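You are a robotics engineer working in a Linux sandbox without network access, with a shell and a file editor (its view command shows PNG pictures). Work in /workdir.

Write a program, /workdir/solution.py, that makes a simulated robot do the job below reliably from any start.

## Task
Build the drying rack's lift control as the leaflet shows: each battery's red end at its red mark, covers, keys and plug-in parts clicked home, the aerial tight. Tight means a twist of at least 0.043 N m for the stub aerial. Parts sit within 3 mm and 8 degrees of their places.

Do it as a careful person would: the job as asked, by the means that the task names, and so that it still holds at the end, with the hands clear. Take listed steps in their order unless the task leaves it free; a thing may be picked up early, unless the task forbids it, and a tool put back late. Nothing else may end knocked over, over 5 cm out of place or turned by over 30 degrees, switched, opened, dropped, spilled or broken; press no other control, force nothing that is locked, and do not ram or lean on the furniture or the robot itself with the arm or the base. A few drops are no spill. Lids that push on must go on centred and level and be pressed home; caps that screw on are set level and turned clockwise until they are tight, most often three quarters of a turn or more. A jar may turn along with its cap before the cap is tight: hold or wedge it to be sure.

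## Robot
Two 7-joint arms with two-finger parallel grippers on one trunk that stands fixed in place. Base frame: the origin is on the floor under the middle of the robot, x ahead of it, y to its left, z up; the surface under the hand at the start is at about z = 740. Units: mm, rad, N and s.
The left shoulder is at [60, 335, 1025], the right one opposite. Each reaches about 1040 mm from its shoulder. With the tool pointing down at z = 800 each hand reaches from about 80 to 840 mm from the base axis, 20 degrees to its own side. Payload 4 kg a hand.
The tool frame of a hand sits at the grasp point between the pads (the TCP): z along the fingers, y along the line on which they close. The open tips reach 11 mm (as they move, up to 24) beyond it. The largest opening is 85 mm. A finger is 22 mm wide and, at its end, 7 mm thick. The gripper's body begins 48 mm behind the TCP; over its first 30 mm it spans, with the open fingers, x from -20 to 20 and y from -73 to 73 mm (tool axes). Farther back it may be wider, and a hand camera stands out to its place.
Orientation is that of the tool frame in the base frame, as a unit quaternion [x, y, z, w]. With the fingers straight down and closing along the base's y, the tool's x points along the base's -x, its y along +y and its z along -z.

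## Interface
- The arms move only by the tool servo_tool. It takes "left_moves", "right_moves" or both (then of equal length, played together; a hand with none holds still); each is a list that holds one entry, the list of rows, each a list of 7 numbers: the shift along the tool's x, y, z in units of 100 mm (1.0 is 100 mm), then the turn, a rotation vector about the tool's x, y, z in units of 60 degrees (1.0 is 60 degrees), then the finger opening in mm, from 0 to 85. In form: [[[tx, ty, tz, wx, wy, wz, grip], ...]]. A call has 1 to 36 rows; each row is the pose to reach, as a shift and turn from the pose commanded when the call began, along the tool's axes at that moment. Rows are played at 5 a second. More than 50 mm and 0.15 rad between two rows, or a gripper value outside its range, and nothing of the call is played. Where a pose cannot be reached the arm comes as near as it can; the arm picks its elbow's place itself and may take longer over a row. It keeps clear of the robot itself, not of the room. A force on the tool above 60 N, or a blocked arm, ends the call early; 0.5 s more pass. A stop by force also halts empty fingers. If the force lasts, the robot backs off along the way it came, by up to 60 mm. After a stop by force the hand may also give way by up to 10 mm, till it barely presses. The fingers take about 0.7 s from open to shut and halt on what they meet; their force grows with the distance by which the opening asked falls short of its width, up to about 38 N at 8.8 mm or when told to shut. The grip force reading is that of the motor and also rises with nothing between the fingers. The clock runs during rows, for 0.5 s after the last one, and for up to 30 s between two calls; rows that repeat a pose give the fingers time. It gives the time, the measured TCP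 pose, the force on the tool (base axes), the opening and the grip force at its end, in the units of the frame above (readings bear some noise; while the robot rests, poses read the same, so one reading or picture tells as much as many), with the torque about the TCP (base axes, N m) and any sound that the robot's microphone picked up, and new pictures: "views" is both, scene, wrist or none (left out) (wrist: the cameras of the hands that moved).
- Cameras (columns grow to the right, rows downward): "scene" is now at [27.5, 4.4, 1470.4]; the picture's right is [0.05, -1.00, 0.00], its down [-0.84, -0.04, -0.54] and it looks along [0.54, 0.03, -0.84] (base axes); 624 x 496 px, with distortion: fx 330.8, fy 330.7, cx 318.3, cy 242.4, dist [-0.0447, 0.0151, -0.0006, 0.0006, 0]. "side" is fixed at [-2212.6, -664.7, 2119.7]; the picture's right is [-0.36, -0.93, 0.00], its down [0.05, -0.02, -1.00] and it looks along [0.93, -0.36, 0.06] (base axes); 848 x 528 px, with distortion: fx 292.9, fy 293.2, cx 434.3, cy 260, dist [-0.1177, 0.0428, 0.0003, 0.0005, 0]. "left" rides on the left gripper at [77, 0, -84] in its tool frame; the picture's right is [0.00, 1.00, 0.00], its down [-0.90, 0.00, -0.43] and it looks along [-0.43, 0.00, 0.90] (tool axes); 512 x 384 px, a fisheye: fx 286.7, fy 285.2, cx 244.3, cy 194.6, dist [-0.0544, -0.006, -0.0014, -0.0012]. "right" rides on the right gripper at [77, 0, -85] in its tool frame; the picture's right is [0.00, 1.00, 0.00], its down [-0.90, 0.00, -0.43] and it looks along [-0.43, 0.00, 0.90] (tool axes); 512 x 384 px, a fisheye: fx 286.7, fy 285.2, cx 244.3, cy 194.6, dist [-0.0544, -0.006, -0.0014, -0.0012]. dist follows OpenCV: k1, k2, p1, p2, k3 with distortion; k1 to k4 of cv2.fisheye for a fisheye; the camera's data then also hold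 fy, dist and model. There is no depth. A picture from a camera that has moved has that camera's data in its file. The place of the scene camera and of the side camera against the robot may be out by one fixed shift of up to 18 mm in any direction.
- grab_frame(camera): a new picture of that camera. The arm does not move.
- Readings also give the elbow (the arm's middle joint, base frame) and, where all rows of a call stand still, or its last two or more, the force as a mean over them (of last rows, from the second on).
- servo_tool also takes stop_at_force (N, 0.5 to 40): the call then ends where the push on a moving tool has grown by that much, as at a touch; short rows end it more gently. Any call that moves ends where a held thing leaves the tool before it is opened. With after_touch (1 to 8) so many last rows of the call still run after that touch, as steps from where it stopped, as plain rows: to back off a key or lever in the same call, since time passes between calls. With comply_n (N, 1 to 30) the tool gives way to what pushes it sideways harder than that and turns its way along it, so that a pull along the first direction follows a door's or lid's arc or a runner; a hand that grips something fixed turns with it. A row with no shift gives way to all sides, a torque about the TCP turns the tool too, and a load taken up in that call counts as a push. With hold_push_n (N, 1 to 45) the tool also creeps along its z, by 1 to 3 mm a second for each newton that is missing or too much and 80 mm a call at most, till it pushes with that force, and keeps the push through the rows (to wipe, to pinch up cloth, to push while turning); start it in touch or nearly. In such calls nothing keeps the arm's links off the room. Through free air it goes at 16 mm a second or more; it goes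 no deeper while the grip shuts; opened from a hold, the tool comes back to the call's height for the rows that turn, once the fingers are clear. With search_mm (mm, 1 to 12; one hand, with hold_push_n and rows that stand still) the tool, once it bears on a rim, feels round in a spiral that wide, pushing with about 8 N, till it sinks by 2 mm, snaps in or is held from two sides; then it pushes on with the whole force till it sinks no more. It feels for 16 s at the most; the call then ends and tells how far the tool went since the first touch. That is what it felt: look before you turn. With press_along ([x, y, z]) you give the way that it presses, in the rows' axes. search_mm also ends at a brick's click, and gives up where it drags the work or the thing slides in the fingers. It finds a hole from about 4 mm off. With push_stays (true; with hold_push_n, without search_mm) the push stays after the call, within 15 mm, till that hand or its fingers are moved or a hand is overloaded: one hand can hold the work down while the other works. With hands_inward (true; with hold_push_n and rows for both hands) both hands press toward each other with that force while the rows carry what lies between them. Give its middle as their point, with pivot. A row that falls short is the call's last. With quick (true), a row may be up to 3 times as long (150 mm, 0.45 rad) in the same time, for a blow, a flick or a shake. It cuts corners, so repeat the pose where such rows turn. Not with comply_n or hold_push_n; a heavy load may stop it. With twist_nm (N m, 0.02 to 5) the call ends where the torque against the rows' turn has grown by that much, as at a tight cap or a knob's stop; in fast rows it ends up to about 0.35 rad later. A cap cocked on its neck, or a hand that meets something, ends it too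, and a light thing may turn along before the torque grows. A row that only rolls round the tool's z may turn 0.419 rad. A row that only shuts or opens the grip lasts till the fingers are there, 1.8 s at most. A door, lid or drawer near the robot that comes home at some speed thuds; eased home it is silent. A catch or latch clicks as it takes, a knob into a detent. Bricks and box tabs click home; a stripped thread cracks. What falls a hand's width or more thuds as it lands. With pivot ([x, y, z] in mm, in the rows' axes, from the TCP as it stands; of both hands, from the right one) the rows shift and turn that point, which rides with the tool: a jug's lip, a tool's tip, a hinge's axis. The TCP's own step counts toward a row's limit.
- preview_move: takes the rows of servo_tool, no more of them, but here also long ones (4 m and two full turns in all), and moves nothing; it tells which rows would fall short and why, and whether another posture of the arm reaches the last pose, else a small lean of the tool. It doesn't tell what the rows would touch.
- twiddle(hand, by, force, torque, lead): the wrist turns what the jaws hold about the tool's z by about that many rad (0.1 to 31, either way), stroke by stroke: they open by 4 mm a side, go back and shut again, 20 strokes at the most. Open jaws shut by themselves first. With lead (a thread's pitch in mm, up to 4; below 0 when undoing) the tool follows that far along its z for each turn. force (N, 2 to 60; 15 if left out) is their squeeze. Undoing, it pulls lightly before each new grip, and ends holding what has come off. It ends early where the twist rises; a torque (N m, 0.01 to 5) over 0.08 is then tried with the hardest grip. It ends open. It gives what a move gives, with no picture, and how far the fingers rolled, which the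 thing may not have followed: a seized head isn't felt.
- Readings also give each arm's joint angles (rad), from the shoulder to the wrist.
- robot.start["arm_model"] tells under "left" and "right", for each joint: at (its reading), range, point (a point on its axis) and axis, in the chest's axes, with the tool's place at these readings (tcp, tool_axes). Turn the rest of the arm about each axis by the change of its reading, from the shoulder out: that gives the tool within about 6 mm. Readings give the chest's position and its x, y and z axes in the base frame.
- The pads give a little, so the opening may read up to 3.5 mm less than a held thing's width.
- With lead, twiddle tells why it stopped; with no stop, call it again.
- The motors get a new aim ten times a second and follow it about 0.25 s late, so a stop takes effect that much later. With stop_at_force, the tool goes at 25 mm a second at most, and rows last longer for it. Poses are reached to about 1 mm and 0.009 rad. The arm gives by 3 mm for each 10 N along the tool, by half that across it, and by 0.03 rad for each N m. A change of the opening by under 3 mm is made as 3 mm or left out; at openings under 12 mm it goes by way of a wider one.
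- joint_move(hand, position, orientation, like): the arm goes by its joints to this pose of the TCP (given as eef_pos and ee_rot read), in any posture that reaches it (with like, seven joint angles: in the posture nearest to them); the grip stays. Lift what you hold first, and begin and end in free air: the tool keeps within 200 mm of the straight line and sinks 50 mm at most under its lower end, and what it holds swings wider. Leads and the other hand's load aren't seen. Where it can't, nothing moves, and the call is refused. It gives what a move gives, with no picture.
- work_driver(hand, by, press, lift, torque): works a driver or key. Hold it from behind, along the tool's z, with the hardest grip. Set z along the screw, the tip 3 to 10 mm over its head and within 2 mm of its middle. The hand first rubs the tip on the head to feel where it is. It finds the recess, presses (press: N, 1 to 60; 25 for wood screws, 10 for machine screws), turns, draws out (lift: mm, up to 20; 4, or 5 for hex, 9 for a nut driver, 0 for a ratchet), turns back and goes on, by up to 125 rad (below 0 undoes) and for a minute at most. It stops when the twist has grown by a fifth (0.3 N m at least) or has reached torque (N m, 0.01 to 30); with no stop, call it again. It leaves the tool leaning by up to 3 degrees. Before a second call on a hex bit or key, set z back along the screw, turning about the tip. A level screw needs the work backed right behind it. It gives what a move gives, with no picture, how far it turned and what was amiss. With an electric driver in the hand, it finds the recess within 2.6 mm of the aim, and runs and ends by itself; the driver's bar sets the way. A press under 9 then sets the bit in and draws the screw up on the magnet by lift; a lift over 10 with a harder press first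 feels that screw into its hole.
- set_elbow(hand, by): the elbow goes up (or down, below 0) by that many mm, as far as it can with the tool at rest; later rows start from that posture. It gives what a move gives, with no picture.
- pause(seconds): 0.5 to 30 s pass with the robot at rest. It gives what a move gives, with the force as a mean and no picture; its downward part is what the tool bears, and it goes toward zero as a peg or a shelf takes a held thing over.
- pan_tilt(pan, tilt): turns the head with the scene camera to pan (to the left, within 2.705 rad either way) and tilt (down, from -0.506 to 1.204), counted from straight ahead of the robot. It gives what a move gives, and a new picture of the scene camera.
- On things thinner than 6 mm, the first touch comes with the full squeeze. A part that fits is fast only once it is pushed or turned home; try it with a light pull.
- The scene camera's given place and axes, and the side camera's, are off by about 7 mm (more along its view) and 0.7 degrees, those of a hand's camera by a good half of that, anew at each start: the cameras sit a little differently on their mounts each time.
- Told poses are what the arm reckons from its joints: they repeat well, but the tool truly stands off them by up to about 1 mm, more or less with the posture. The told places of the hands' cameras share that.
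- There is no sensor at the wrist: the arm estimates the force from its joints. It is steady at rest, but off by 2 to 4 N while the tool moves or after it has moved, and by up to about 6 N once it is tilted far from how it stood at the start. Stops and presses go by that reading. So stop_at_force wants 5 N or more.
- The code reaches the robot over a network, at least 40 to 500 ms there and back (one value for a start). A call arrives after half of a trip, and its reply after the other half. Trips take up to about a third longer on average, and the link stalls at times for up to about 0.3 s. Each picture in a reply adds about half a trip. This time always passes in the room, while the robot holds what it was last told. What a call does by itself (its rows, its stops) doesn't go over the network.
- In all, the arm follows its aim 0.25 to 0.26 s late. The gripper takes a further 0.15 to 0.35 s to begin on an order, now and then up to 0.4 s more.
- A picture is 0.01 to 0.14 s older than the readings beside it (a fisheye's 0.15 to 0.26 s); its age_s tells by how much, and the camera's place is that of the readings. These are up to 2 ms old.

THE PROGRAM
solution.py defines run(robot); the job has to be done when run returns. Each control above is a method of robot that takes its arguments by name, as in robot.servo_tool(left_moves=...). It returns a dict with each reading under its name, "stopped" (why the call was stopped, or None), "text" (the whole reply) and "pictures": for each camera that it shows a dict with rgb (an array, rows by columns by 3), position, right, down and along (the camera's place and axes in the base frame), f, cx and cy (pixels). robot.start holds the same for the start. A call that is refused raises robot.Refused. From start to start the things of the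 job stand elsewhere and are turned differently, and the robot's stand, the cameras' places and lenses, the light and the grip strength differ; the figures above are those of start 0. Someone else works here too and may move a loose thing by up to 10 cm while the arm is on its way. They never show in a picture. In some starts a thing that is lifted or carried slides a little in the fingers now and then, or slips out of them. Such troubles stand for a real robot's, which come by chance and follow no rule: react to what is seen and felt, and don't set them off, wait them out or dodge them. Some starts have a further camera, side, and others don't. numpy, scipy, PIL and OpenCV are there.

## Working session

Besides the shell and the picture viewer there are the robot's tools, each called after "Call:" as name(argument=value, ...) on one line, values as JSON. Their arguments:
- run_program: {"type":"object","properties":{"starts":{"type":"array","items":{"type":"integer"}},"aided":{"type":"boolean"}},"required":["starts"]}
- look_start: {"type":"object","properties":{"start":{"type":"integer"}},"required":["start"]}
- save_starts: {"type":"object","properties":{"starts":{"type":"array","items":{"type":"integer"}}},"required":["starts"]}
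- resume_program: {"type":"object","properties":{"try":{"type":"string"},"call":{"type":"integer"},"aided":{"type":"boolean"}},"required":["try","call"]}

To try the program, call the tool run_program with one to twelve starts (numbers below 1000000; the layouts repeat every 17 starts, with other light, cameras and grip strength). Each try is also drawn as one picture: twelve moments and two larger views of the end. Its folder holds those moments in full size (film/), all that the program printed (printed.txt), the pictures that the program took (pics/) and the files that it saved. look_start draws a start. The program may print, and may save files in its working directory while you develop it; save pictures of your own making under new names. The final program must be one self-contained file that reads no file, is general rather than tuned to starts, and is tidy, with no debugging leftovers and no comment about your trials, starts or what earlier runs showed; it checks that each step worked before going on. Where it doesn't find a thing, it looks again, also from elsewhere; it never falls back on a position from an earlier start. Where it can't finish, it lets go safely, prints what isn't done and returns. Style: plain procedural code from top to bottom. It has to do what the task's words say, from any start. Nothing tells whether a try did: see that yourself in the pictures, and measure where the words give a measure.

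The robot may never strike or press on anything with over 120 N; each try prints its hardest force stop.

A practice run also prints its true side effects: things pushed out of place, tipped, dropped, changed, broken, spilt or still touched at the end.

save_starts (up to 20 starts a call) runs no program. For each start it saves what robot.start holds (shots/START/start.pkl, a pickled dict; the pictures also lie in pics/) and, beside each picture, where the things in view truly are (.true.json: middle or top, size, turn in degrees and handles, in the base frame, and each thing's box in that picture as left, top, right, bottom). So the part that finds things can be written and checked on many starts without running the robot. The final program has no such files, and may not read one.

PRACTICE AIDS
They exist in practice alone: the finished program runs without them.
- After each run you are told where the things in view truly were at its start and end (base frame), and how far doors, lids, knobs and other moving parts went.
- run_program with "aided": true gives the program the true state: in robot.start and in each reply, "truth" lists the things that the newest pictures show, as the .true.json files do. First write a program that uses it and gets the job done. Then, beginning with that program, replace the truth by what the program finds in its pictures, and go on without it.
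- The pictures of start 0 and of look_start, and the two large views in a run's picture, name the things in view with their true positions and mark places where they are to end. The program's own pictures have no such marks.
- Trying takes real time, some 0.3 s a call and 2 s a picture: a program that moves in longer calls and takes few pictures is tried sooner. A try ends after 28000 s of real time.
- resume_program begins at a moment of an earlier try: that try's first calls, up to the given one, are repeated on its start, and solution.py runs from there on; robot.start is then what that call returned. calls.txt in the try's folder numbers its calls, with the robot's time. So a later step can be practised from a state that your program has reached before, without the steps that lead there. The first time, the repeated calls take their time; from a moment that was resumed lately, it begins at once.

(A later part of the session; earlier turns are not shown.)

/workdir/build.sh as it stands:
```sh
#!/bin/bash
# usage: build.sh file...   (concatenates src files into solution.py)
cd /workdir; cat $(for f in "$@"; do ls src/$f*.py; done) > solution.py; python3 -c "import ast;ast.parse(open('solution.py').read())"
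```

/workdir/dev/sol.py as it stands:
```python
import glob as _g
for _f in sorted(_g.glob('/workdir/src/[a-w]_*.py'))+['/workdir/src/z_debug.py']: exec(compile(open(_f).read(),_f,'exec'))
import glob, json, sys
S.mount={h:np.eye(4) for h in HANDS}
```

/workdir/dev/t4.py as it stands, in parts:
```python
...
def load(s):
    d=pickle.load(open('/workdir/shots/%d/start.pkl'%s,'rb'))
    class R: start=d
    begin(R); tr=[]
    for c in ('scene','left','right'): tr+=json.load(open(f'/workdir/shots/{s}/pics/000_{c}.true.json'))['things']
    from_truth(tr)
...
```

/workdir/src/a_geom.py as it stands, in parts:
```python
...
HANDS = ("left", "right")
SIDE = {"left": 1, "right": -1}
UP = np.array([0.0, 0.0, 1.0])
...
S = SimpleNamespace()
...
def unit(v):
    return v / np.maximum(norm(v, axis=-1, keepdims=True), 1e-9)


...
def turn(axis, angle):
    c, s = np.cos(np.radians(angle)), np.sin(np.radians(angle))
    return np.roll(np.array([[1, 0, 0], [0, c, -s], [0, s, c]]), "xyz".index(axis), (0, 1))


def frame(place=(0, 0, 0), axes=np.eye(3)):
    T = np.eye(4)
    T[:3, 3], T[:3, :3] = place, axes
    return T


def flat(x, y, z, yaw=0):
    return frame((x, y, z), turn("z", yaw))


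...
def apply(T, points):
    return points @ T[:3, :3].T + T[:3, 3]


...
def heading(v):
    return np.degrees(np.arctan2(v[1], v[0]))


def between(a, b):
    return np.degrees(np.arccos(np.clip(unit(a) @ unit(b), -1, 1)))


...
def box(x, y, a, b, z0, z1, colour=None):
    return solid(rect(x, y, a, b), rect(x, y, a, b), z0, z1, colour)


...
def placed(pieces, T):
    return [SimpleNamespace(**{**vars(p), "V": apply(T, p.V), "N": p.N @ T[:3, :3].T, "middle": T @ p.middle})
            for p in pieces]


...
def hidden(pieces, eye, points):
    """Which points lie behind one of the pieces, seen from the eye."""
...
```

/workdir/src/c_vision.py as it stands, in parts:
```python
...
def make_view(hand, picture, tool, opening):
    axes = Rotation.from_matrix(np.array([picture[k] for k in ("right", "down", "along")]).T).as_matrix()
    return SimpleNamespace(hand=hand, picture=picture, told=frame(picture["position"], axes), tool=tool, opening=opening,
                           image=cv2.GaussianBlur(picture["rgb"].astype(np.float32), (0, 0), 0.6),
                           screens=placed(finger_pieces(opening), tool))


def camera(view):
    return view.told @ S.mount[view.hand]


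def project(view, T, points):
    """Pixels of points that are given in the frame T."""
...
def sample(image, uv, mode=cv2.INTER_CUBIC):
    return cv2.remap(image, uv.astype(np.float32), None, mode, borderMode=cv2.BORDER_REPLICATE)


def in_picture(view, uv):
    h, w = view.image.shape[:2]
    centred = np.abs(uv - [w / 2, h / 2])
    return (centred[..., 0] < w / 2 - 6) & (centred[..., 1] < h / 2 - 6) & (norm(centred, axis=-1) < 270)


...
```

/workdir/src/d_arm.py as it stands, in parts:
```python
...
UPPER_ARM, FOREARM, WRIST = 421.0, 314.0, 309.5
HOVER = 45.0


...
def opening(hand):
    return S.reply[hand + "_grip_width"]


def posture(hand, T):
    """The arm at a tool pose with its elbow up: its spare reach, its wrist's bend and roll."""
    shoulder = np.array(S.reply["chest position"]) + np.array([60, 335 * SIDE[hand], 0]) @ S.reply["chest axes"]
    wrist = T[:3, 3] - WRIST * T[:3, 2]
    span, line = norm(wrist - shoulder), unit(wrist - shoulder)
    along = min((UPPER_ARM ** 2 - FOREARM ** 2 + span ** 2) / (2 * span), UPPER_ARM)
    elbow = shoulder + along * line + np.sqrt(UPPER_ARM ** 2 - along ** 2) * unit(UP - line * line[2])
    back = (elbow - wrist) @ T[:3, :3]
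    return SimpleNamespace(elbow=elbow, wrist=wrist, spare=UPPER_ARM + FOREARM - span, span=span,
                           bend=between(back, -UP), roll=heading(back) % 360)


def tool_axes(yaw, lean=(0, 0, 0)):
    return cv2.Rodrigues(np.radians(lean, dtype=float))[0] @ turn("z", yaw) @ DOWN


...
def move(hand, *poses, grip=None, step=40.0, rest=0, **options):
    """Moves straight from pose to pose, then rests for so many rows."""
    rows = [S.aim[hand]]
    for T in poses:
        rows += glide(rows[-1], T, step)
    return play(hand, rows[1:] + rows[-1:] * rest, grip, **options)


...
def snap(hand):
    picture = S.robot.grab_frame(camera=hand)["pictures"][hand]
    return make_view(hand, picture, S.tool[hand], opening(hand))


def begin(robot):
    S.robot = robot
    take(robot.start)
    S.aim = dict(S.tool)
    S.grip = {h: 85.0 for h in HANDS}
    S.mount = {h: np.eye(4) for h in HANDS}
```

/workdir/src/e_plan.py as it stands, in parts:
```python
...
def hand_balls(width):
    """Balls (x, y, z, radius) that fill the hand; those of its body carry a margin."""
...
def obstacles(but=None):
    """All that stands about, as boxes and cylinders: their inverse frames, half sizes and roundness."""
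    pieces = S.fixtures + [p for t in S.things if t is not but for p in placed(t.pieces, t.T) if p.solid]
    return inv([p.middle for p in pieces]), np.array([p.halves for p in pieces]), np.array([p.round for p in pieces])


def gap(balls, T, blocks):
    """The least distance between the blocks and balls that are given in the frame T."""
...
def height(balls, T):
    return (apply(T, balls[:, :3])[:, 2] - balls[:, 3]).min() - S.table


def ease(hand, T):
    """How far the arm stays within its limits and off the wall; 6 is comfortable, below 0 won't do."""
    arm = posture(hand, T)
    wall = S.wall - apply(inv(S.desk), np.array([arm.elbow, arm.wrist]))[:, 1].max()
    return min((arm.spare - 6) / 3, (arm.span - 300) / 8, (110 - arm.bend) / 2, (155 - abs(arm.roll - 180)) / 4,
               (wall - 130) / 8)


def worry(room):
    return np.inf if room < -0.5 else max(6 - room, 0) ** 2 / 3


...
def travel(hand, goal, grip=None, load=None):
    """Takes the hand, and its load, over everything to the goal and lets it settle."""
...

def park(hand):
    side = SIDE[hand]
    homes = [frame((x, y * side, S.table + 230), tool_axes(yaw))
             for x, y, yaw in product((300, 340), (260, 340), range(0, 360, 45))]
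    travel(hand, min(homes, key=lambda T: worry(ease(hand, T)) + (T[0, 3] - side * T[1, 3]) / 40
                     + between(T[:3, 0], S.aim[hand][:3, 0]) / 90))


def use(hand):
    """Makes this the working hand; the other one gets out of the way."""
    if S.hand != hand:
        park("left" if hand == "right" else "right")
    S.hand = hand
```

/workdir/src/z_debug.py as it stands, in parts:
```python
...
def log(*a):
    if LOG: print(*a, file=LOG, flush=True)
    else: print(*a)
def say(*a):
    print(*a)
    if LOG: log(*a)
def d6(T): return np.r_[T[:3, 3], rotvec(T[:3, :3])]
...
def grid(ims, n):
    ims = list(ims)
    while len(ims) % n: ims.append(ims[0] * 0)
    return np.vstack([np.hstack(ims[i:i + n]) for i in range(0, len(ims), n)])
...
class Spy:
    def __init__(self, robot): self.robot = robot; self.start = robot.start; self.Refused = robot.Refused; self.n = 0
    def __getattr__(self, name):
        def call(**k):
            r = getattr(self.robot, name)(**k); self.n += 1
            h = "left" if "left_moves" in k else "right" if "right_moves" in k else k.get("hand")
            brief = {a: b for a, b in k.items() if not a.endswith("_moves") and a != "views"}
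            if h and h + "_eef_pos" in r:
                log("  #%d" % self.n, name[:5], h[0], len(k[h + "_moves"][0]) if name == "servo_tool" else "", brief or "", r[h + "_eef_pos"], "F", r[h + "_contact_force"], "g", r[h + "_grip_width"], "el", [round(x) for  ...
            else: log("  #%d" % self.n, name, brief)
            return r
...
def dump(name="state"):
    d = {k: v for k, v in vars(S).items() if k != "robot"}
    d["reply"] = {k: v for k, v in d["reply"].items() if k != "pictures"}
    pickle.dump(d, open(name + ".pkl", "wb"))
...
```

```bash
cd /workdir; cut -c1-110 runs/021_start0/log.txt | grep -v "^  #" | grep -v "np.float" | grep -v "^\[" ; cd runs/021_start0; ls *.jpg | tr '\n' ' '; python3 -c "
import cv2,numpy as np,glob
L=sorted(glob.glob('see_*.jpg'),key=lambda f:int(f[:-4].split('_')[-1]))
I=[cv2.resize(cv2.imread(f),(375,300)) for f in L]
while len(I)%4: I.append(I[0]*0)
cv2.imwrite('/workdir/pics/v.jpg',np.vstack([np.hstack(I[i:i+4]) for i in range(0,len(I),4)]))"
```

```text
relocate wheel [ 0.06  0.03 -0.01  0.    0.    0.13] 0.78091913
hold wheel [ 0.05  0.06  0.28  0.   -0.27  0.  ] [-0.05  0.06  0.28] 0.4414658
relocate shell [-0.98 -0.27  0.12 -0.    0.   -0.53] 0.784464
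engage wheel [0. 0.] [0.79 0.85 1.4 ] False
press 18 [1.19 0.65 1.3 ] False
press 30 [1.29 0.25 0.  ] True
relocate green [ 0.11  0.43 -0.06  0.37 -0.    0.  ] 0.49794888
hold green [-0.3   0.28  0.25  0.01  0.6   0.12] [-0.09  0.27  0.25] 0.61516535
laid [ 0.01  0.37 -1.43  0.02  0.2  -0.07]
relocate green [ 0.05  0.34  2.    0.28 -0.   -0.  ] 0.75151116
hold green [-0.51 -0.22  0.25 -0.    0.14 -0.18] [-0.44 -0.25  0.23] 0.58385664
laid [ 0.02 -0.87  3.52 -0.13  0.24  0.23]
relocate green [-0.3   0.26 -0.01 -0.   -0.    0.85] 0.5206186
hold green [-0.34  0.27  0.09 -0.09  0.66  0.12] [-0.05  0.31  0.09] 0.63509953
relocate shell [-0.58  0.43 -0.31  0.01 -0.    0.68] 0.7998018
engage green [0. 0.] [0.7  0.12 9.4 ] False
engage green [-0.25  0.  ] [-0.1  -0.28  0.1 ] True
relocate yellow [ 0.1  -0.75  0.13  0.05 -0.    0.  ] 0.7605283
hold yellow [-0.32 -0.01  0.09  0.01 -0.41 -0.02] [-0.49 -0.01  0.09] 0.7903587
laid [ 0.31 -0.94  0.08 -0.32 -0.56 -0.07]
relocate yellow [-0.06 -0.26 -0.   -0.   -0.   -0.05] 0.71422946
hold yellow [-0.13  0.07  0.04 -0.07  0.43  0.07] [0.06 0.1  0.04] 0.84460527
relocate shell [ 1.27  0.21  0.37 -0.02  0.   -0.51] 0.6919061
engage yellow [0. 0.] [0.65 0.11 0.09] True
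relocate red [ 0.09 -0.07  0.04  0.11  0.   -0.  ] 0.5626932
hold red [-0.01  0.03 -0.17  0.07 -0.3   0.03] [-0.13  0.   -0.17] 0.7058089
laid [-0.06  0.06  0.38 -0.03  0.01 -0.02]
relocate red [0.03 0.2  0.36 0.42 0.   0.  ] 0.85695386
hold red [ 0.16  0.14  0.13 -0.   -0.96  0.09] [-0.23  0.14  0.12] 0.82318044
laid [ 0.08  0.3  -0.3   0.24 -0.22 -0.24]
relocate red [ 0.01 -0.15 -0.    0.   -0.    0.15] 0.7986531
hold red [-0.42  0.18  0.05 -0.08  0.46  0.09] [-0.21  0.22  0.05] 0.77195174
relocate shell [ 0.1  -0.01 -0.11  0.01 -0.01 -0.3 ] 0.72206116
engage red [0. 0.] [0.46 0.05 0.38] True
relocate blue [ 0.1  -0.6   0.33 -0.33  0.   -0.  ] 0.79350734
hold blue [-0.33 -0.01  0.06  0.03 -0.77 -0.04] [-0.64 -0.02  0.06] 0.55992585
laid [-0.19  0.43  0.07  0.07  0.03 -0.17]
relocate blue [ 0.16 -0.8  -0.01 -0.    0.   -0.29] 0.67840844
hold blue [-0.58  0.13 -0.06 -0.06  0.74  0.08] [-0.24  0.16 -0.07] 0.74011886
relocate shell [ 0.28 -0.21 -0.   -0.   -0.    0.33] 0.74184924
engage blue [0. 0.] [0.34 0.65 0.39] True
over_blue_151.jpg over_green_54.jpg over_red_123.jpg over_wheel_12.jpg over_yellow_85.jpg see_blue_132.jpg see_blue_145.jpg see_green_22.jpg see_green_34.jpg see_green_47.jpg see_red_105.jpg see_red_117.jpg see_red_92.jpg see_wheel_6.jpg see_yellow_65.jpg see_yellow_78.jpg 
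```

View /workdir/pics/v.jpg

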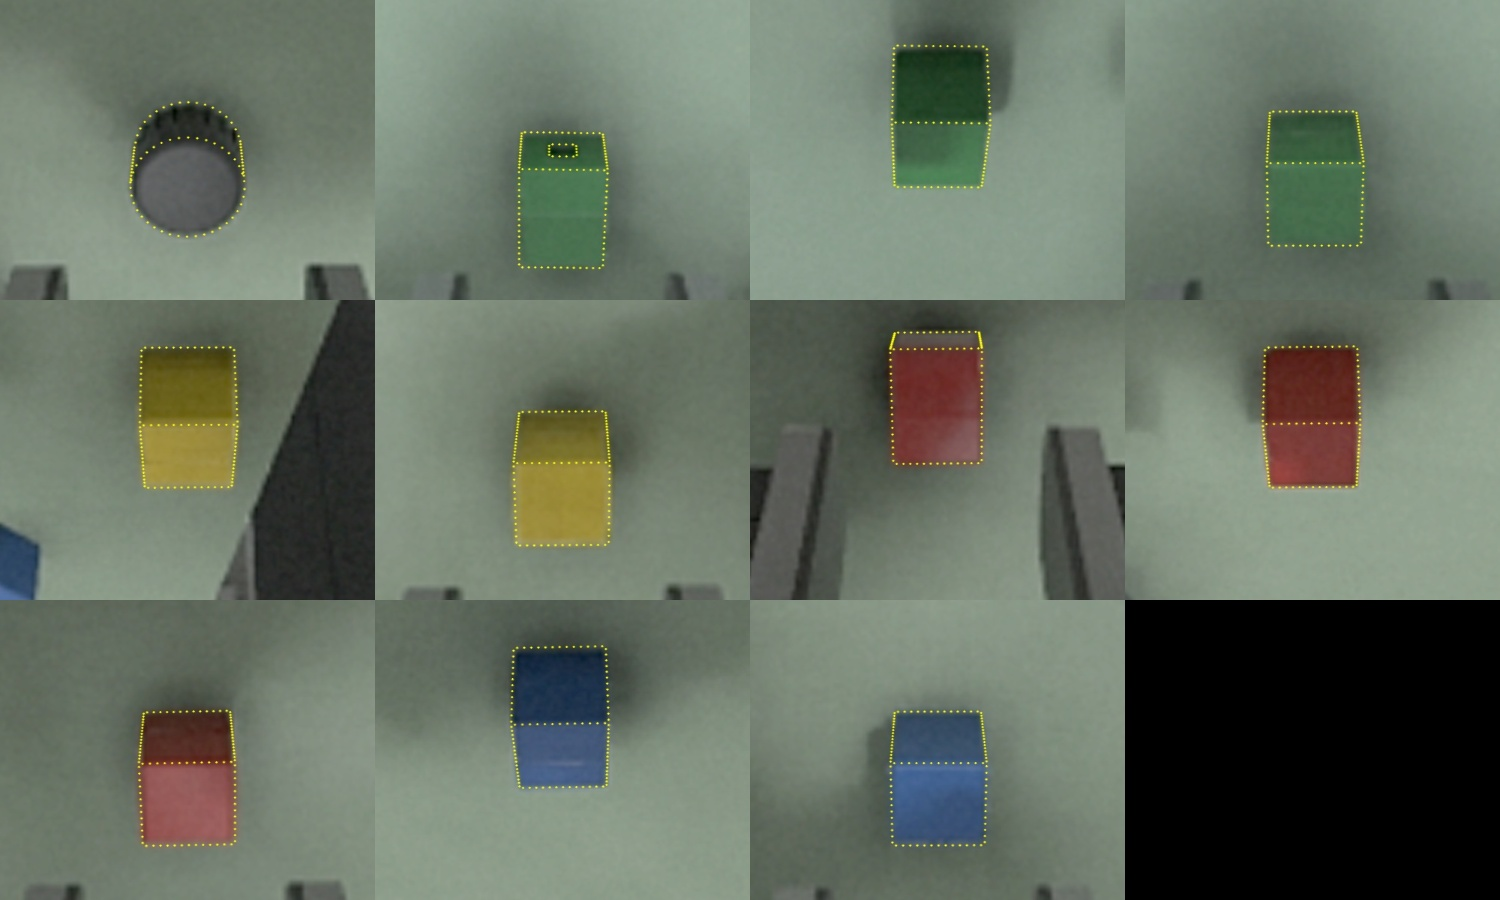

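```bash
cd /workdir; cat > src/f_room.py <<'E'

# ---------------------------------------------------------------- the table

def logs(view):
    """Per pixel, as logarithms: red over green, blue over green, and brightness."""
    r, g, b = np.log(view.image + 4).transpose(2, 0, 1)
    return np.dstack([r - g, b - g, (r + g + b) / 3])


def spread_out(view, image, points):
    """The image's values at a grid of points, and where the view shows them."""
    uv, eye = project(view, np.eye(4), points), camera(view)[:3, 3]
    seen = in_picture(view, uv)
    seen[seen] = ~hidden(view.screens, eye, points[seen])
    return sample(image, uv, cv2.INTER_LINEAR), seen


def largest(mask):
    n, labels, stats, _ = cv2.connectedComponentsWithStats(mask.astype(np.uint8), connectivity=4)
    return labels == 1 + np.argmax(stats[1:, cv2.CC_STAT_AREA]) if n > 1 else mask


def table_tint(view):
    """The two colour ratios of the light green top in this view."""
    tints = cv2.blur(logs(view), (5, 5))[::2, ::2].reshape(-1, 3)
    tints = tints[tints[:, 2] > 4, :2]
    green = -tints.mean(1)
    level = 0.1
    for _ in range(8):
        level = (np.percentile(green, 10) + np.median(green[green >= min(level, green.max())])) / 2
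    return np.median(tints[green > level], 0), level


def find_desk(views):
    """The frame of the table's front edge: x along it, y toward the wall."""
    points = np.stack(np.meshgrid(np.arange(0, 1100, 4.0), np.arange(-800, 800, 4.0), [S.table]), -1)[:, :, 0]
    top, known = np.zeros((2, *points.shape[:2]), bool)
    for view in views:
        values, seen = spread_out(view, cv2.blur(logs(view), (3, 3)), points)
        top |= seen & (-values[..., :2].mean(2) > table_tint(view)[1]) & (values[..., 2] > 3.5)
        known |= seen
    top = largest(cv2.morphologyEx(top.astype(np.uint8), cv2.MORPH_OPEN, np.ones((3, 3))))
    rim = points[top & (cv2.dilate((known & ~top).astype(np.uint8), np.ones((3, 3))) > 0)]
    best = (0, 0, 0)
    for yaw in range(-180, 1):
        depth = rim @ turn("z", yaw)[:, 1]
        front = np.percentile(points[top] @ turn("z", yaw)[:, 1], 0.3)
        best = max(best, ((np.abs(depth - front) < 10).sum(), yaw, front))
    _, yaw, front = best
    S.dbg = top, known
    return flat(0, 0, S.table, yaw) @ frame((0, front, 0))
E
cd dev; cat > t6.py <<'E'
from t4 import *
ims=[]
for s in range(17):
    d=pickle.load(open('/workdir/shots/%d/start.pkl'%s,'rb'))
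    class R: start=d
    begin(R); S.table=740.
    V=[make_view(h,d['pictures'][h],S.tool[h],85) for h in HANDS]
    t0=time.time(); D=find_desk(V); print(s,D[:3,3],round(heading(D[:3,0])),round(norm(D[:2,3])),[ (np.round(table_tint(v)[0],2).tolist(),round(float(table_tint(v)[1]),2)) for v in V],round(time.time()-t0,1))
    P=apply(D,np.stack(np.meshgrid(np.arange(-500,1000,4.),np.arange(560,-60,-4.),[0]),-1)[:,:,0])
    im=np.zeros((*P.shape[:2],3),np.uint8); bd=np.full(P.shape[:2],1e9)
    for v in V:
        val,seen=spread_out(v,v.image,P); dist=norm(P-camera(v)[:3,3],axis=2); m=seen&(dist<bd); im[m]=val[m][:,::-1]; bd[m]=dist[m]
    for y in (0,290,416): im[(560-y)//4,::3]=(0,0,255)
    cv2.putText(im,str(s),(5,20),0,.7,(0,255,255),2); ims.append(im)
cv2.imwrite('/workdir/pics/v.jpg',grid(ims,4))
E
python3 t6.py
```

```text
0 [140. 140. 740.] -45 198 [([-0.18000000715255737, -0.1599999964237213], 0.11), ([-0.15000000596046448, -0.18000000715255737], 0.1)] 0.3
1 [144. 144. 740.] -45 204 [([-0.10999999940395355, -0.14000000059604645], 0.06), ([-0.14000000059604645, -0.15000000596046448], 0.08)] 0.3
2 [109.73 105.97 740.  ] -46 153 [([-0.1599999964237213, -0.15000000596046448], 0.09), ([-0.17000000178813934, -0.14000000059604645], 0.09)] 0.3
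3 [296.76   5.18 740.  ] -89 297 [([-0.1599999964237213, -0.10999999940395355], 0.07), ([-0.2199999988079071, -0.05999999865889549], 0.08)] 0.3
4 [144.95 139.98 740.  ] -46 202 [([-0.18000000715255737, -0.10999999940395355], 0.09), ([-0.20999999344348907, -0.10999999940395355], 0.1)] 0.3
5 [100. 100. 740.] -45 141 [([-0.20000000298023224, -0.12999999523162842], 0.1), ([-0.11999999731779099, -0.1899999976158142], 0.09)] 0.3
6 [182.88 176.6  740.  ] -46 254 [([-0.1599999964237213, -0.07000000029802322], 0.06), ([-0.07000000029802322, -0.14000000059604645], 0.04)] 0.3
7 [174. 174. 740.] -45 246 [([-0.17000000178813934, -0.12999999523162842], 0.08), ([-0.14000000059604645, -0.14000000059604645], 0.07)] 0.3
8 [172. 172. 740.] -45 243 [([-0.15000000596046448, -0.14000000059604645], 0.07), ([-0.12999999523162842, -0.1599999964237213], 0.08)] 0.3
9 [242. 242. 740.] -45 342 [([-0.10999999940395355, -0.15000000596046448], 0.07), ([-0.14000000059604645, -0.11999999731779099], 0.06)] 0.3
10 [208. 208. 740.] -45 294 [([-0.17000000178813934, -0.10999999940395355], 0.08), ([-0.15000000596046448, -0.10000000149011612], 0.06)] 0.3
11 [112.16 108.31 740.  ] -46 156 [([-0.10999999940395355, -0.20999999344348907], 0.09), ([-0.10000000149011612, -0.20999999344348907], 0.09)] 0.3
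12 [206. 206. 740.] -45 291 [([-0.10000000149011612, -0.17000000178813934], 0.06), ([-0.15000000596046448, -0.18000000715255737], 0.09)] 0.3
13 [161.74 167.49 740.  ] -44 233 [([-0.15000000596046448, -0.14000000059604645], 0.08), ([-0.11999999731779099, -0.15000000596046448], 0.07)] 0.3
14 [132.85 137.57 740.  ] -44 191 [([-0.17000000178813934, -0.15000000596046448], 0.1), ([-0.15000000596046448, -0.15000000596046448], 0.09)] 0.3
15 [165.05 170.91 740.  ] -44 238 [([-0.15000000596046448, -0.10999999940395355], 0.06), ([-0.18000000715255737, -0.10999999940395355], 0.08)] 0.3
16 [172. 172. 740.] -45 243 [([-0.05000000074505806, -0.2199999988079071], 0.07), ([-0.10000000149011612, -0.25], 0.11)] 0.2
```

View /workdir/pics/v.jpg

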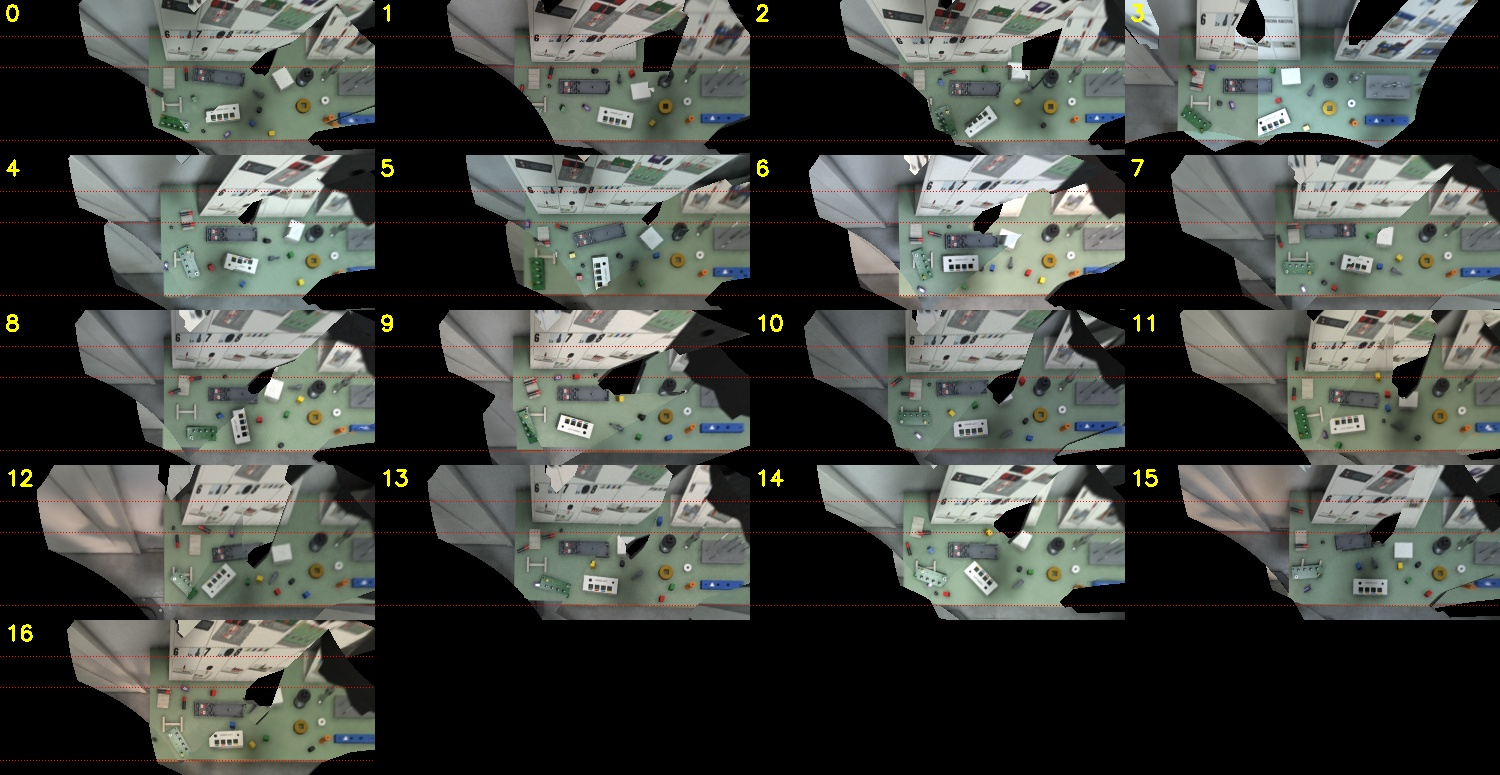

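```bash
cd /workdir; python3 - <<'E'
p='src/f_room.py'; s=open(p).read()
a=s.index("def find_desk(")
s=s[:a]+'''def lattice(T, xs, ys, z=0.0):
    return apply(T, np.stack([*np.meshgrid(xs, ys), np.full((len(ys), len(xs)), z)], -1))


def bare_top(views, points):
    """Where any of the views shows the bare table, and where any shows anything."""
    top, known = np.zeros((2, *points.shape[:2]), bool)
    for view in views:
        values, seen = spread_out(view, cv2.blur(logs(view), (3, 3)), points)
        top |= seen & (-values[..., :2].mean(2) > table_tint(view)[1]) & (values[..., 2] > 3.5)
        known |= seen
    return largest(cv2.morphologyEx(top.astype(np.uint8), cv2.MORPH_OPEN, np.ones((3, 3)))), known


def find_desk(views):
    """Finds the table's front edge and ends, and how deep it is up to the leaflets."""
    points = lattice(frame(UP * S.table), np.arange(0, 1100, 4), np.arange(-800, 800, 4))
    top, known = bare_top(views, points)
    rim = points[top & (cv2.dilate((known & ~top).astype(np.uint8), np.ones((3, 3))) > 0)]
    best = (0, 0, 0)
    for yaw in range(-180, 1):
        front = np.percentile(points[top] @ turn("z", yaw)[:, 1], 0.3)
        best = max(best, ((np.abs(rim @ turn("z", yaw)[:, 1] - front) < 10).sum(), yaw, front))
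    S.desk = flat(0, 0, S.table, best[1]) @ frame((0, best[2], 0))
    x, y, _ = apply(inv(S.desk), points[top]).T
    S.ends = np.percentile(x, [0.3, 99.7])
    S.foot = np.percentile([y[np.abs(x - at) < 6].max(initial=0) for at in np.arange(*S.ends, 10)], 40)
    S.wall = S.foot + 120
    S.fixtures = backdrop([(-1500, 1500)])


def backdrop(spans):
    """The wall, and the leaflets that lean on it over these spans of the table."""
    leaning = S.desk @ frame((0, S.foot - 4, 0), turn("x", -22))
    return (placed([box(0, S.wall + 140, 4000, 300, -500, 1500)], S.desk)
            + placed([box((a + b) / 2, 75, b - a, 150, 0, 330) for a, b in spans], leaning))


def vantage(point, distance, dislike, hands=HANDS, load=None):
    """The hand and the pose from which to look at the point; dislike(ray, roll) rates each way."""
    sight, found = turn("y", -14)[:, 2], []
    leans = [(0, 0, 0)] + [turn("z", a)[:, 0] * b for a in range(0, 360, 45) for b in (12, 24, 38)]
    for yaw, lean in product(range(0, 360, 30), leans):
        axes = tool_axes(yaw, lean)
        T = frame(point - axes @ (EYE + sight * distance), axes)
        found += [(worry(ease(hand, T)) + dislike(axes @ sight, posture(hand, T).roll) + 2 * (hand != S.hand), hand, T)
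                  for hand in hands]
    blocks = obstacles(load)
    for cost, hand, T in sorted(found, key=lambda way: way[0]):
        balls = hand_balls(85 if load is None else opening(hand))
        if cost < 40 and min(gap(balls, T, blocks), height(balls, T)) > 15:
            return hand, T
    return None, None


def tour(hands=HANDS, load=None):
    """Pictures from above, all along the table; the wrist's roll changes from one to the next."""
    views = []
    for hand in sorted(hands, key=lambda hand: hand != S.hand):
        for k, x in enumerate(np.arange(S.ends[0] + 70, S.ends[1], 125)):
            point = apply(S.desk, np.array([x, S.foot * (0.42, 0.68)[k % 2], 0]))
            _, T = vantage(point, 270, lambda ray, roll: between(ray, -UP) ** 2 / 25 + abs(roll - (110, 250)[k % 2]) / 8, [hand], load)
            if T is not None and SIDE[hand] * T[1, 3] > -130:
                use(hand)
                travel(hand, T, grip=None if load else 85, load=load)
                views.append(snap(hand))
    return views


def draw_back():
    """Draws both hands toward the chest.  Returns pictures from before and after."""
    views = [make_view(hand, S.reply["pictures"][hand], S.tool[hand], opening(hand)) for hand in HANDS]
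    for hand in HANDS:
        start = S.aim[hand]
        move(hand, frame((340, SIDE[hand] * 200, max(start[2, 3], S.table + 300)), start[:3, :3]), grip=85, rest=2)
        views.append(snap(hand))
    return views
'''
open(p,'w').write(s)
p='src/d_arm.py'; s=open(p).read()
s=s.replace("HOVER = 45.0\n","EYE = np.array([77.0, 0.0, -84.0])\nHOVER = 45.0\n")
open(p,'w').write(s)
p='src/z_debug.py'; s=open(p).read()
s=s.replace('''            r = getattr(self.robot, name)(**k); self.n += 1
''','''            r = getattr(self.robot, name)(**k); self.n += 1
            if r.get("truth"): self.truth = r["truth"]; self.truths.append(r["truth"])
''').replace("self.n = 0\n    def __getattr__","self.n = 0; self.truths = []; self.truth = None\n    def __getattr__")
s+='''
def pack(views): return [dict(hand=v.hand, picture=v.picture, tool=v.tool, opening=v.opening) for v in views]
def unpack(L): return [make_view(**d) for d in L]
'''
open(p,'w').write(s)
E
cat > src/x4_exp.py <<'E'

def run(robot):
    begin(Spy(robot)); S.table = 740.; S.things = []; S.hand = None; S.held = None
    first = draw_back(); find_desk(first); say(d6(S.desk), S.ends, S.foot)
    views = tour()
    say([(v.hand[0], *np.round(apply(inv(S.desk), camera(v)[:3, 3])).astype(int).tolist()) for v in views])
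    pickle.dump(dict(first=pack(first), views=pack(views), truths=[robot.start["truth"]] + S.robot.truths, reply={k: v for k, v in S.reply.items() if k != "pictures"}), open("survey.pkl", "wb"))
E
./build.sh a_ b_ c_ d_ e_ f_ z_ x4
```

```text
(no output)
```

Call:
run_program(starts=[0,3,12], aided=true)

```text
start 0: the program ran to its end; ended at 108 s after 40 calls; force stops 0; side effects: none; picture: runs/022_start0/film.png
truly, at the start (base frame, mm): control back shell middle [583.0, 55.0, 748.0], turned -52.0 degrees; battery middle [371.0, 180.0, 747.0], turned 112.0 degrees; battery middle [501.0, 151.0, 747.0], turned 48.0 degrees; circuit board middle [327.0, 49.0, 753.0], turned -59.0 degrees; radio module middle [442.0, -130.0, 745.0], turned -6.0 degrees; buzzer middle [385.0, -53.0, 745.0], turned 7.0 degrees; control face plate middle [486.0, -63.0, 749.0], turned -39.0 degrees; battery cover middle [743.0, -134.0, 749.0], turned 75.0 degrees; dimmer wheel middle [598.0, -154.0, 747.0], turned 104.0 degrees; stub aerial middle [642.0, -104.0, 748.0], turned 97.0 degrees; green key cap middle [455.0, 63.0, 748.0], turned 70.0 degrees; red key cap middle [715.0, -35.0, 748.0], turned 31.0 degrees; blue key cap middle [541.0, -172.0, 748.0], turned -97.0 degrees; yellow key cap middle [564.0, -251.0, 748.0], turned -38.0 degrees; control leaflet middle [678.0, 140.0, 887.0], turned -45.0 degrees; battery rest middle [444.0, 189.0, 743.0], turned -45.0 degrees
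truly, at the end (base frame, mm): control back shell middle [583.0, 55.0, 748.0], turned -52.0 degrees; battery middle [371.0, 180.0, 747.0], turned 112.0 degrees; battery middle [501.0, 151.0, 747.0], turned 48.0 degrees; circuit board middle [327.0, 49.0, 753.0], turned -59.0 degrees; radio module middle [442.0, -130.0, 745.0], turned -6.0 degrees; buzzer middle [385.0, -53.0, 745.0], turned 7.0 degrees; control face plate middle [486.0, -63.0, 749.0], turned -39.0 degrees; battery cover middle [743.0, -134.0, 749.0], turned 75.0 degrees; dimmer wheel middle [598.0, -154.0, 747.0], turned 104.0 degrees; stub aerial middle [642.0, -104.0, 748.0], turned 97.0 degrees; green key cap middle [455.0, 63.0, 748.0], turned 70.0 degrees; red key cap middle [715.0, -35.0, 748.0], turned 31.0 degrees; blue key cap middle [541.0, -172.0, 748.0], turned -97.0 degrees; yellow key cap middle [564.0, -251.0, 748.0], turned -38.0 degrees; winch bridge middle [859.0, -456.0, 744.0], turned -45.0 degrees; winch plate middle [951.0, -364.0, 779.0], turned -45.0 degrees
[138. 138. 740.   0.   0. -45.] [  96.17 1159.66] 322.4406922210657
[('l', 172, 128, 270), ('l', 308, 226, 269), ('l', 422, 129, 270), ('l', 520, 244, 268), ('r', 173, 142, 270), ('r', 285, 226, 270), ('r', 423, 152, 269), ('r', 535, 226, 271), ('r', 672, 119, 270), ('r', 775, 170, 265), ('r', 866, 119, 265), ('r', 963, 141, 246)]

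start 3: the program crashed; ended at 94 s after 36 calls; force stops 0; side effects: none; picture: runs/022_start3/film.png
truly, at the start (base frame, mm): control back shell middle [515.0, 20.0, 748.0], turned -90.0 degrees; battery middle [513.0, 228.0, 751.0], turned -101.0 degrees; battery middle [570.0, 246.0, 751.0], turned -143.0 degrees; circuit board middle [376.0, 228.0, 758.0], turned 52.0 degrees; radio module middle [439.0, 86.0, 745.0], turned -160.0 degrees; buzzer middle [364.0, 173.0, 745.0], turned 93.0 degrees; control face plate middle [376.0, -86.0, 749.0], turned -67.0 degrees; battery cover middle [548.0, -156.0, 749.0], turned 96.0 degrees; dimmer wheel middle [445.0, 135.0, 747.0], turned -156.0 degrees; stub aerial middle [499.0, -234.0, 748.0], turned -27.0 degrees; green key cap middle [573.0, -84.0, 748.0], turned 169.0 degrees; red key cap middle [456.0, -107.0, 748.0], turned -64.0 degrees; blue key cap middle [584.0, 165.0, 748.0], turned -105.0 degrees; yellow key cap middle [353.0, -216.0, 748.0], turned -63.0 degrees; battery rest middle [535.0, 223.0, 743.0], turned -101.0 degrees; board rest middle [445.0, 210.0, 744.0], turned -90.0 degrees
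truly, at the end (base frame, mm): control back shell middle [515.0, 20.0, 748.0], turned -90.0 degrees; battery middle [513.0, 228.0, 751.0], turned -101.0 degrees; battery middle [570.0, 246.0, 751.0], turned -143.0 degrees; circuit board middle [376.0, 228.0, 758.0], turned 52.0 degrees; radio module middle [439.0, 86.0, 745.0], turned -160.0 degrees; buzzer middle [364.0, 173.0, 745.0], turned 93.0 degrees; control face plate middle [376.0, -86.0, 749.0], turned -67.0 degrees; battery cover middle [548.0, -156.0, 749.0], turned 96.0 degrees; dimmer wheel middle [445.0, 135.0, 747.0], turned -156.0 degrees; stub aerial middle [499.0, -234.0, 748.0], turned -27.0 degrees; green key cap middle [573.0, -84.0, 748.0], turned 169.0 degrees; red key cap middle [456.0, -107.0, 748.0], turned -64.0 degrees; yellow key cap middle [353.0, -216.0, 748.0], turned -63.0 degrees; thumb nut middle [500.0, -665.0, 747.0], turned 90.0 degrees; winch plate middle [515.0, -530.0, 779.0], turned -90.0 degrees; brake disc middle [430.0, -670.0, 745.0], turned -90.0 degrees
[296.   0. 740.   0.   0. -90.] [-312.  784.] 328.0
Traceback (most recent call last):
  File "solution.py", line 853, in run
    views = tour()
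  File "solution.py", line 750, in tour
    travel(hand, T, grip=None if load else 85, load=load)
    ~~~~~~^^^^^^^^^^^^^^^^^^^^^^^^^^^^^^^^^^^^^^^^^^^^^^^
  File "solution.py", line 636, in travel
    raise Trouble("the %s hand did not get there" % hand)
<run_path>.Trouble: the right hand did not get there

start 12: the program ran to its end; ended at 96 s after 35 calls; force stops 0; side effects: none; picture: runs/022_start12/film.png
truly, at the start (base frame, mm): control back shell middle [672.0, 44.0, 748.0], turned -39.0 degrees; battery middle [530.0, 245.0, 747.0], turned -130.0 degrees; battery middle [641.0, 202.0, 747.0], turned 110.0 degrees; circuit board middle [428.0, 102.0, 760.0], turned 91.0 degrees; radio module middle [712.0, 113.0, 745.0], turned -140.0 degrees; buzzer middle [559.0, 295.0, 745.0], turned 160.0 degrees; control face plate middle [538.0, 7.0, 749.0], turned 180.0 degrees; battery cover middle [782.0, -87.0, 749.0], turned -35.0 degrees; dimmer wheel middle [739.0, -191.0, 747.0], turned 19.0 degrees; stub aerial middle [696.0, -131.0, 748.0], turned 148.0 degrees; green key cap middle [618.0, -71.0, 748.0], turned -146.0 degrees; red key cap middle [671.0, -180.0, 748.0], turned -104.0 degrees; blue key cap middle [741.0, -267.0, 748.0], turned 85.0 degrees; yellow key cap middle [656.0, -96.0, 748.0], turned -58.0 degrees; board rest middle [451.0, 138.0, 744.0], turned -45.0 degrees; battery rest middle [573.0, 187.0, 743.0], turned -47.0 degrees
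truly, at the end (base frame, mm): control back shell middle [672.0, 44.0, 748.0], turned -39.0 degrees; circuit board middle [428.0, 102.0, 760.0], turned 91.0 degrees; control face plate middle [538.0, 7.0, 749.0], turned 180.0 degrees; battery cover middle [782.0, -87.0, 749.0], turned -35.0 degrees; dimmer wheel middle [739.0, -191.0, 747.0], turned 19.0 degrees; stub aerial middle [696.0, -131.0, 748.0], turned 148.0 degrees; red key cap middle [671.0, -180.0, 748.0], turned -104.0 degrees; blue key cap middle [741.0, -267.0, 748.0], turned 85.0 degrees; yellow key cap middle [656.0, -96.0, 748.0], turned -58.0 degrees; guide roller middle [863.0, -332.0, 753.0], turned -45.0 degrees; winch bridge middle [965.0, -421.0, 744.0], turned -45.0 degrees; thrust bush middle [912.0, -276.0, 744.0], turned -45.0 degrees; large gear middle [838.0, -230.0, 744.0], turned -45.0 degrees; pinion shaft middle [976.0, -212.0, 781.0], turned -45.0 degrees; winch plate middle [1057.0, -329.0, 779.0], turned -45.0 degrees; cable drum middle [912.0, -156.0, 757.0], turned -45.0 degrees
[204. 204. 740.   0.   0. -45.] [ 155.56 1199.07] 325.2691193458119
[('l', 232, 130, 270), ('l', 368, 228, 270), ('l', 481, 129, 271), ('l', 568, 187, 267), ('l', 614, 118, 246), ('r', 347, 228, 270), ('r', 482, 154, 269), ('r', 584, 228, 268), ('r', 748, 113, 267), ('r', 788, 205, 262), ('r', 897, 59, 246)]
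```

```bash
cd /workdir; tail -7 runs/022_start3/log.txt | cut -c1-420; grep -h "out of reach\|leant\|stopped" runs/022_start{0,12}/log.txt | grep -v set_e | cut -c1-300
```

```text
  #30 grab_frame {'camera': 'right'}
  #31 set_e r  {'hand': 'right', 'by': 100} [482.8, -415.4, 912.2] F [0.1, 0.4, -0.2] g 85.3 el [245, -294, 1401] q7 1.415 right hand out of reach, approached as far as the arm can: row 1
  #32 servo r 23  [433.7, -459.5, 911.4] F [1.0, -0.4, 0.0] g 85.3 el [313, -114, 1283] q7 -0.415
  #33 grab_frame {'camera': 'right'}
  #34 set_e r  {'hand': 'right', 'by': 100} [433.8, -459.5, 911.1] F [0.8, 0.3, -0.4] g 85.3 el [245, -211, 1384] q7 -0.881
  #35 servo r 23  [466.3, -594.7, 912.3] F [1.6, -0.3, 1.0] g 85.3 el [431, -287, 1220] q7 1.375 right hand out of reach, approached as far as the arm can: row 14 (row 14: joint 1 at its end (1 is at the shoulder); short by 5.0 mm and 0.052 rad)
  #36 servo r 9  [467.0, -595.4, 912.0] F [1.9, -0.1, 0.7] g 85.3 el [434, -288, 1214] q7 1.386 right hand out of reach, approached as far as the arm can: row 1 (row 1: joint 1 at its end (1 is at the shoulder); short by 10.0 mm and 0.087 rad)
```

```bash
cd /workdir/dev; python3 - <<'E'
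from sol import *
d=pickle.load(open('/workdir/shots/0/start.pkl','rb'))
for h in HANDS:
    m=d['arm_model'][h]
    for k,v in m.items():
        if isinstance(v,list) and isinstance(v[0],dict):
            for j in v: print(h,j)
        else: print(h,k,v)
E
```

```text
left at [-0.02356, 0.56182, -0.6901, 1.30987, 0.35238, 1.39277, 2.48866]
left range [[-3.05433, 3.05433], [-2.19911, 2.19911], [-3.05433, 3.05433], [0.03491, 2.53073], [-3.05433, 3.05433], [-2.04204, 2.04204], [-3.05433, 3.05433]]
left point [[60.0, 330.0, -128.4], [59.9, 335.4, 0.0], [171.8, 344.4, 178.0], [280.5, 342.0, 358.3], [440.2, 212.6, 323.2], [523.0, 149.3, 304.3], [522.7, 149.4, 136.8]]
left axis [[0.0, 0.0, -1.0], [-0.0235, 0.9997, 0.0], [0.5326, 0.0125, 0.8463], [0.5204, 0.7837, -0.3391], [0.7823, -0.5968, -0.1786], [0.6066, 0.795, 0.0005], [-0.0009, 0.0013, -1.0]]
left slides [False, False, False, False, False, False, False]
left tcp [522.6, 149.5, -5.2]
left tool_axes [[-1.0, -0.0012, 0.0009], [-0.0012, 1.0, 0.0013], [-0.0009, 0.0013, -1.0]]
right at [-0.31957, 0.51574, -0.88733, 1.5118, 0.40684, 1.30847, 2.53108]
right range [[-3.05433, 3.05433], [-2.19911, 2.19911], [-3.05433, 3.05433], [0.03491, 2.53073], [-3.05433, 3.05433], [-2.04204, 2.04204], [-3.05433, 3.05433]]
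right point [[60.0, -330.0, -128.4], [58.3, -335.1, 0.0], [154.8, -373.8, 183.0], [250.5, -401.2, 368.5], [412.6, -280.7, 316.8], [496.3, -221.9, 289.3], [496.2, -221.7, 121.8]]
right axis [[0.0, 0.0, 1.0], [0.3142, 0.9494, 0.0], [-0.4682, 0.155, -0.8699], [-0.442, 0.8114, 0.3824], [-0.7914, -0.5534, 0.2596], [-0.573, 0.8195, 0.0003], [0.0005, -0.0001, 1.0]]
right slides [False, False, False, False, False, False, False]
right tcp [496.1, -221.7, -20.2]
right tool_axes [[-1.0, 0.0004, 0.0005], [0.0004, 1.0, 0.0001], [-0.0005, 0.0001, -1.0]]
```

```bash
cd /workdir; python3 - <<'E'
p='src/z_debug.py'; s=open(p).read()
s=s.replace('''"q7", r[h + "_joint angles"][6],''','''"q", np.round(r[h + "_joint angles"], 1),''')
open(p,'w').write(s)
p='src/d_arm.py'; s=open(p).read()
s=s.replace('''span=span,
                           bend''','''span=span,
                           ahead=(elbow - shoulder)[:2] @ unit(line[:2]), bend''')
open(p,'w').write(s)
p='src/e_plan.py'; s=open(p).read()
s=s.replace("(arm.span - 300) / 8,","(arm.span - 270) / 8, (arm.ahead - 60) / 8,")
a=s.index("def park("); b=s.index("def use(")
s=s[:a]+'''def park(hand):
    """Takes the hand to its own side, as far from the work as there is room."""
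    homes = [frame((x, y * SIDE[hand], S.table + z), tool_axes(yaw))
             for x, y, z, yaw in product((300, 340, 380, 420), (200, 260, 320), (130, 180, 230), range(0, 360, 45))]
    homes.sort(key=lambda T: worry(ease(hand, T)) + (T[0, 3] - SIDE[hand] * T[1, 3]) / 12 - T[2, 3] / 40
               + abs(posture(hand, T).roll - 180) / 40)
    blocks = obstacles()
    travel(hand, next((T for T in homes if gap(hand_balls(opening(hand)), T, blocks) > 30), homes[0]))


'''+s[b:]
open(p,'w').write(s)
p='src/f_room.py'; s=open(p).read()
s=s.replace("frame((340, SIDE[hand] * 200, max(start[2, 3], S.table + 300)), start[:3, :3])","frame((410, SIDE[hand] * 150, S.table + 260), start[:3, :3])")
open(p,'w').write(s)
E
./build.sh a_ b_ c_ d_ e_ f_ z_ x4
```

```text
(no output)
```

Call:
run_program(starts=[3,5], aided=true)

```text
start 3: the program ran to its end; ended at 73 s after 27 calls; force stops 0; side effects: none; picture: runs/023_start3/film.png
truly, at the start (base frame, mm): control back shell middle [515.0, 20.0, 748.0], turned -90.0 degrees; battery middle [513.0, 228.0, 751.0], turned -101.0 degrees; battery middle [570.0, 246.0, 751.0], turned -143.0 degrees; circuit board middle [376.0, 228.0, 758.0], turned 52.0 degrees; radio module middle [439.0, 86.0, 745.0], turned -160.0 degrees; buzzer middle [364.0, 173.0, 745.0], turned 93.0 degrees; control face plate middle [376.0, -86.0, 749.0], turned -67.0 degrees; battery cover middle [548.0, -156.0, 749.0], turned 96.0 degrees; dimmer wheel middle [445.0, 135.0, 747.0], turned -156.0 degrees; stub aerial middle [499.0, -234.0, 748.0], turned -27.0 degrees; green key cap middle [573.0, -84.0, 748.0], turned 169.0 degrees; red key cap middle [456.0, -107.0, 748.0], turned -64.0 degrees; blue key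 cap middle [584.0, 165.0, 748.0], turned -105.0 degrees; yellow key cap middle [353.0, -216.0, 748.0], turned -63.0 degrees; battery rest middle [535.0, 223.0, 743.0], turned -101.0 degrees; board rest middle [445.0, 210.0, 744.0], turned -90.0 degrees
truly, at the end (base frame, mm): control back shell middle [515.0, 20.0, 748.0], turned -90.0 degrees; battery middle [513.0, 228.0, 751.0], turned -101.0 degrees; battery middle [570.0, 246.0, 751.0], turned -143.0 degrees; circuit board middle [376.0, 228.0, 758.0], turned 52.0 degrees; radio module middle [439.0, 86.0, 745.0], turned -160.0 degrees; buzzer middle [364.0, 173.0, 745.0], turned 93.0 degrees; control face plate middle [376.0, -86.0, 749.0], turned -67.0 degrees; battery cover middle [548.0, -156.0, 749.0], turned 96.0 degrees; dimmer wheel middle [445.0, 135.0, 747.0], turned -156.0 degrees; stub aerial middle [499.0, -234.0, 748.0], turned -27.0 degrees; green key cap middle [573.0, -84.0, 748.0], turned 169.0 degrees; red key cap middle [456.0, -107.0, 748.0], turned -64.0 degrees; yellow key cap middle [353.0, -216.0, 748.0], turned -63.0 degrees; thumb nut middle [500.0, -665.0, 747.0], turned 90.0 degrees; spacer sleeve middle [565.0, -665.0, 763.0], turned -90.0 degrees; thumb nut middle [500.0, -723.0, 747.0], turned 90.0 degrees
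[296.   0. 740.   0.   0. -90.] [-308.  692.] 328.0
[('l', -237, 170, 268), ('l', -106, 240, 269), ('l', 21, 138, 269), ('r', -122, 223, 271), ('r', 12, 147, 270), ('r', 128, 223, 270), ('r', 255, 155, 269), ('r', 394, 239, 269), ('r', 521, 138, 270), ('r', 644, 240, 269)]

start 5: the program ran to its end; ended at 95 s after 34 calls; force stops 0; side effects: none; picture: runs/023_start5/film.png
truly, at the start (base frame, mm): control back shell middle [552.0, -4.0, 748.0], turned -31.0 degrees; battery middle [378.0, 130.0, 751.0], turned -41.0 degrees; battery middle [469.0, 122.0, 747.0], turned 118.0 degrees; circuit board middle [272.0, 48.0, 758.0], turned 46.0 degrees; radio module middle [385.0, 225.0, 745.0], turned -140.0 degrees; buzzer middle [423.0, -42.0, 745.0], turned -94.0 degrees; control face plate middle [451.0, -112.0, 749.0], turned -129.0 degrees; battery cover middle [681.0, -147.0, 749.0], turned 86.0 degrees; dimmer wheel middle [549.0, -115.0, 747.0], turned 45.0 degrees; stub aerial middle [561.0, -188.0, 748.0], turned -142.0 degrees; green key cap middle [533.0, -264.0, 748.0], turned 75.0 degrees; red key cap middle [382.0, -63.0, 748.0], turned -39.0 degrees; blue key cap middle [649.0, -229.0, 748.0], turned 147.0 degrees; yellow key cap middle [423.0, 16.0, 748.0], turned -30.0 degrees; control leaflet middle [636.0, 120.0, 887.0], turned -45.0 degrees; battery rest middle [393.0, 147.0, 743.0], turned -41.0 degrees
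truly, at the end (base frame, mm): control back shell middle [552.0, -4.0, 748.0], turned -31.0 degrees; battery middle [378.0, 130.0, 751.0], turned -41.0 degrees; battery middle [469.0, 122.0, 747.0], turned 118.0 degrees; circuit board middle [272.0, 48.0, 758.0], turned 46.0 degrees; radio module middle [385.0, 225.0, 745.0], turned -140.0 degrees; buzzer middle [423.0, -42.0, 745.0], turned -94.0 degrees; control face plate middle [451.0, -112.0, 749.0], turned -129.0 degrees; battery cover middle [681.0, -147.0, 749.0], turned 86.0 degrees; dimmer wheel middle [549.0, -115.0, 747.0], turned 45.0 degrees; stub aerial middle [561.0, -188.0, 748.0], turned -142.0 degrees; green key cap middle [533.0, -264.0, 748.0], turned 75.0 degrees; red key cap middle [382.0, -63.0, 748.0], turned -39.0 degrees; blue key cap middle [649.0, -229.0, 748.0], turned 147.0 degrees; yellow key cap middle [423.0, 16.0, 748.0], turned -30.0 degrees; crank arm middle [942.0, -637.0, 754.0], turned -45.0 degrees; brake disc middle [955.0, -559.0, 745.0], turned -45.0 degrees
[100. 100. 740.   0.   0. -45.] [  93.34 1204.91] 328.0975464705581
[('l', 209, 147, 266), ('l', 295, 230, 270), ('l', 420, 132, 270), ('l', 516, 247, 268), ('r', 170, 145, 269), ('r', 282, 230, 270), ('r', 421, 154, 269), ('r', 532, 229, 268), ('r', 671, 121, 268), ('r', 772, 230, 268), ('r', 864, 121, 263), ('r', 961, 146, 244), ('r', 1085, 59, 247)]
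```

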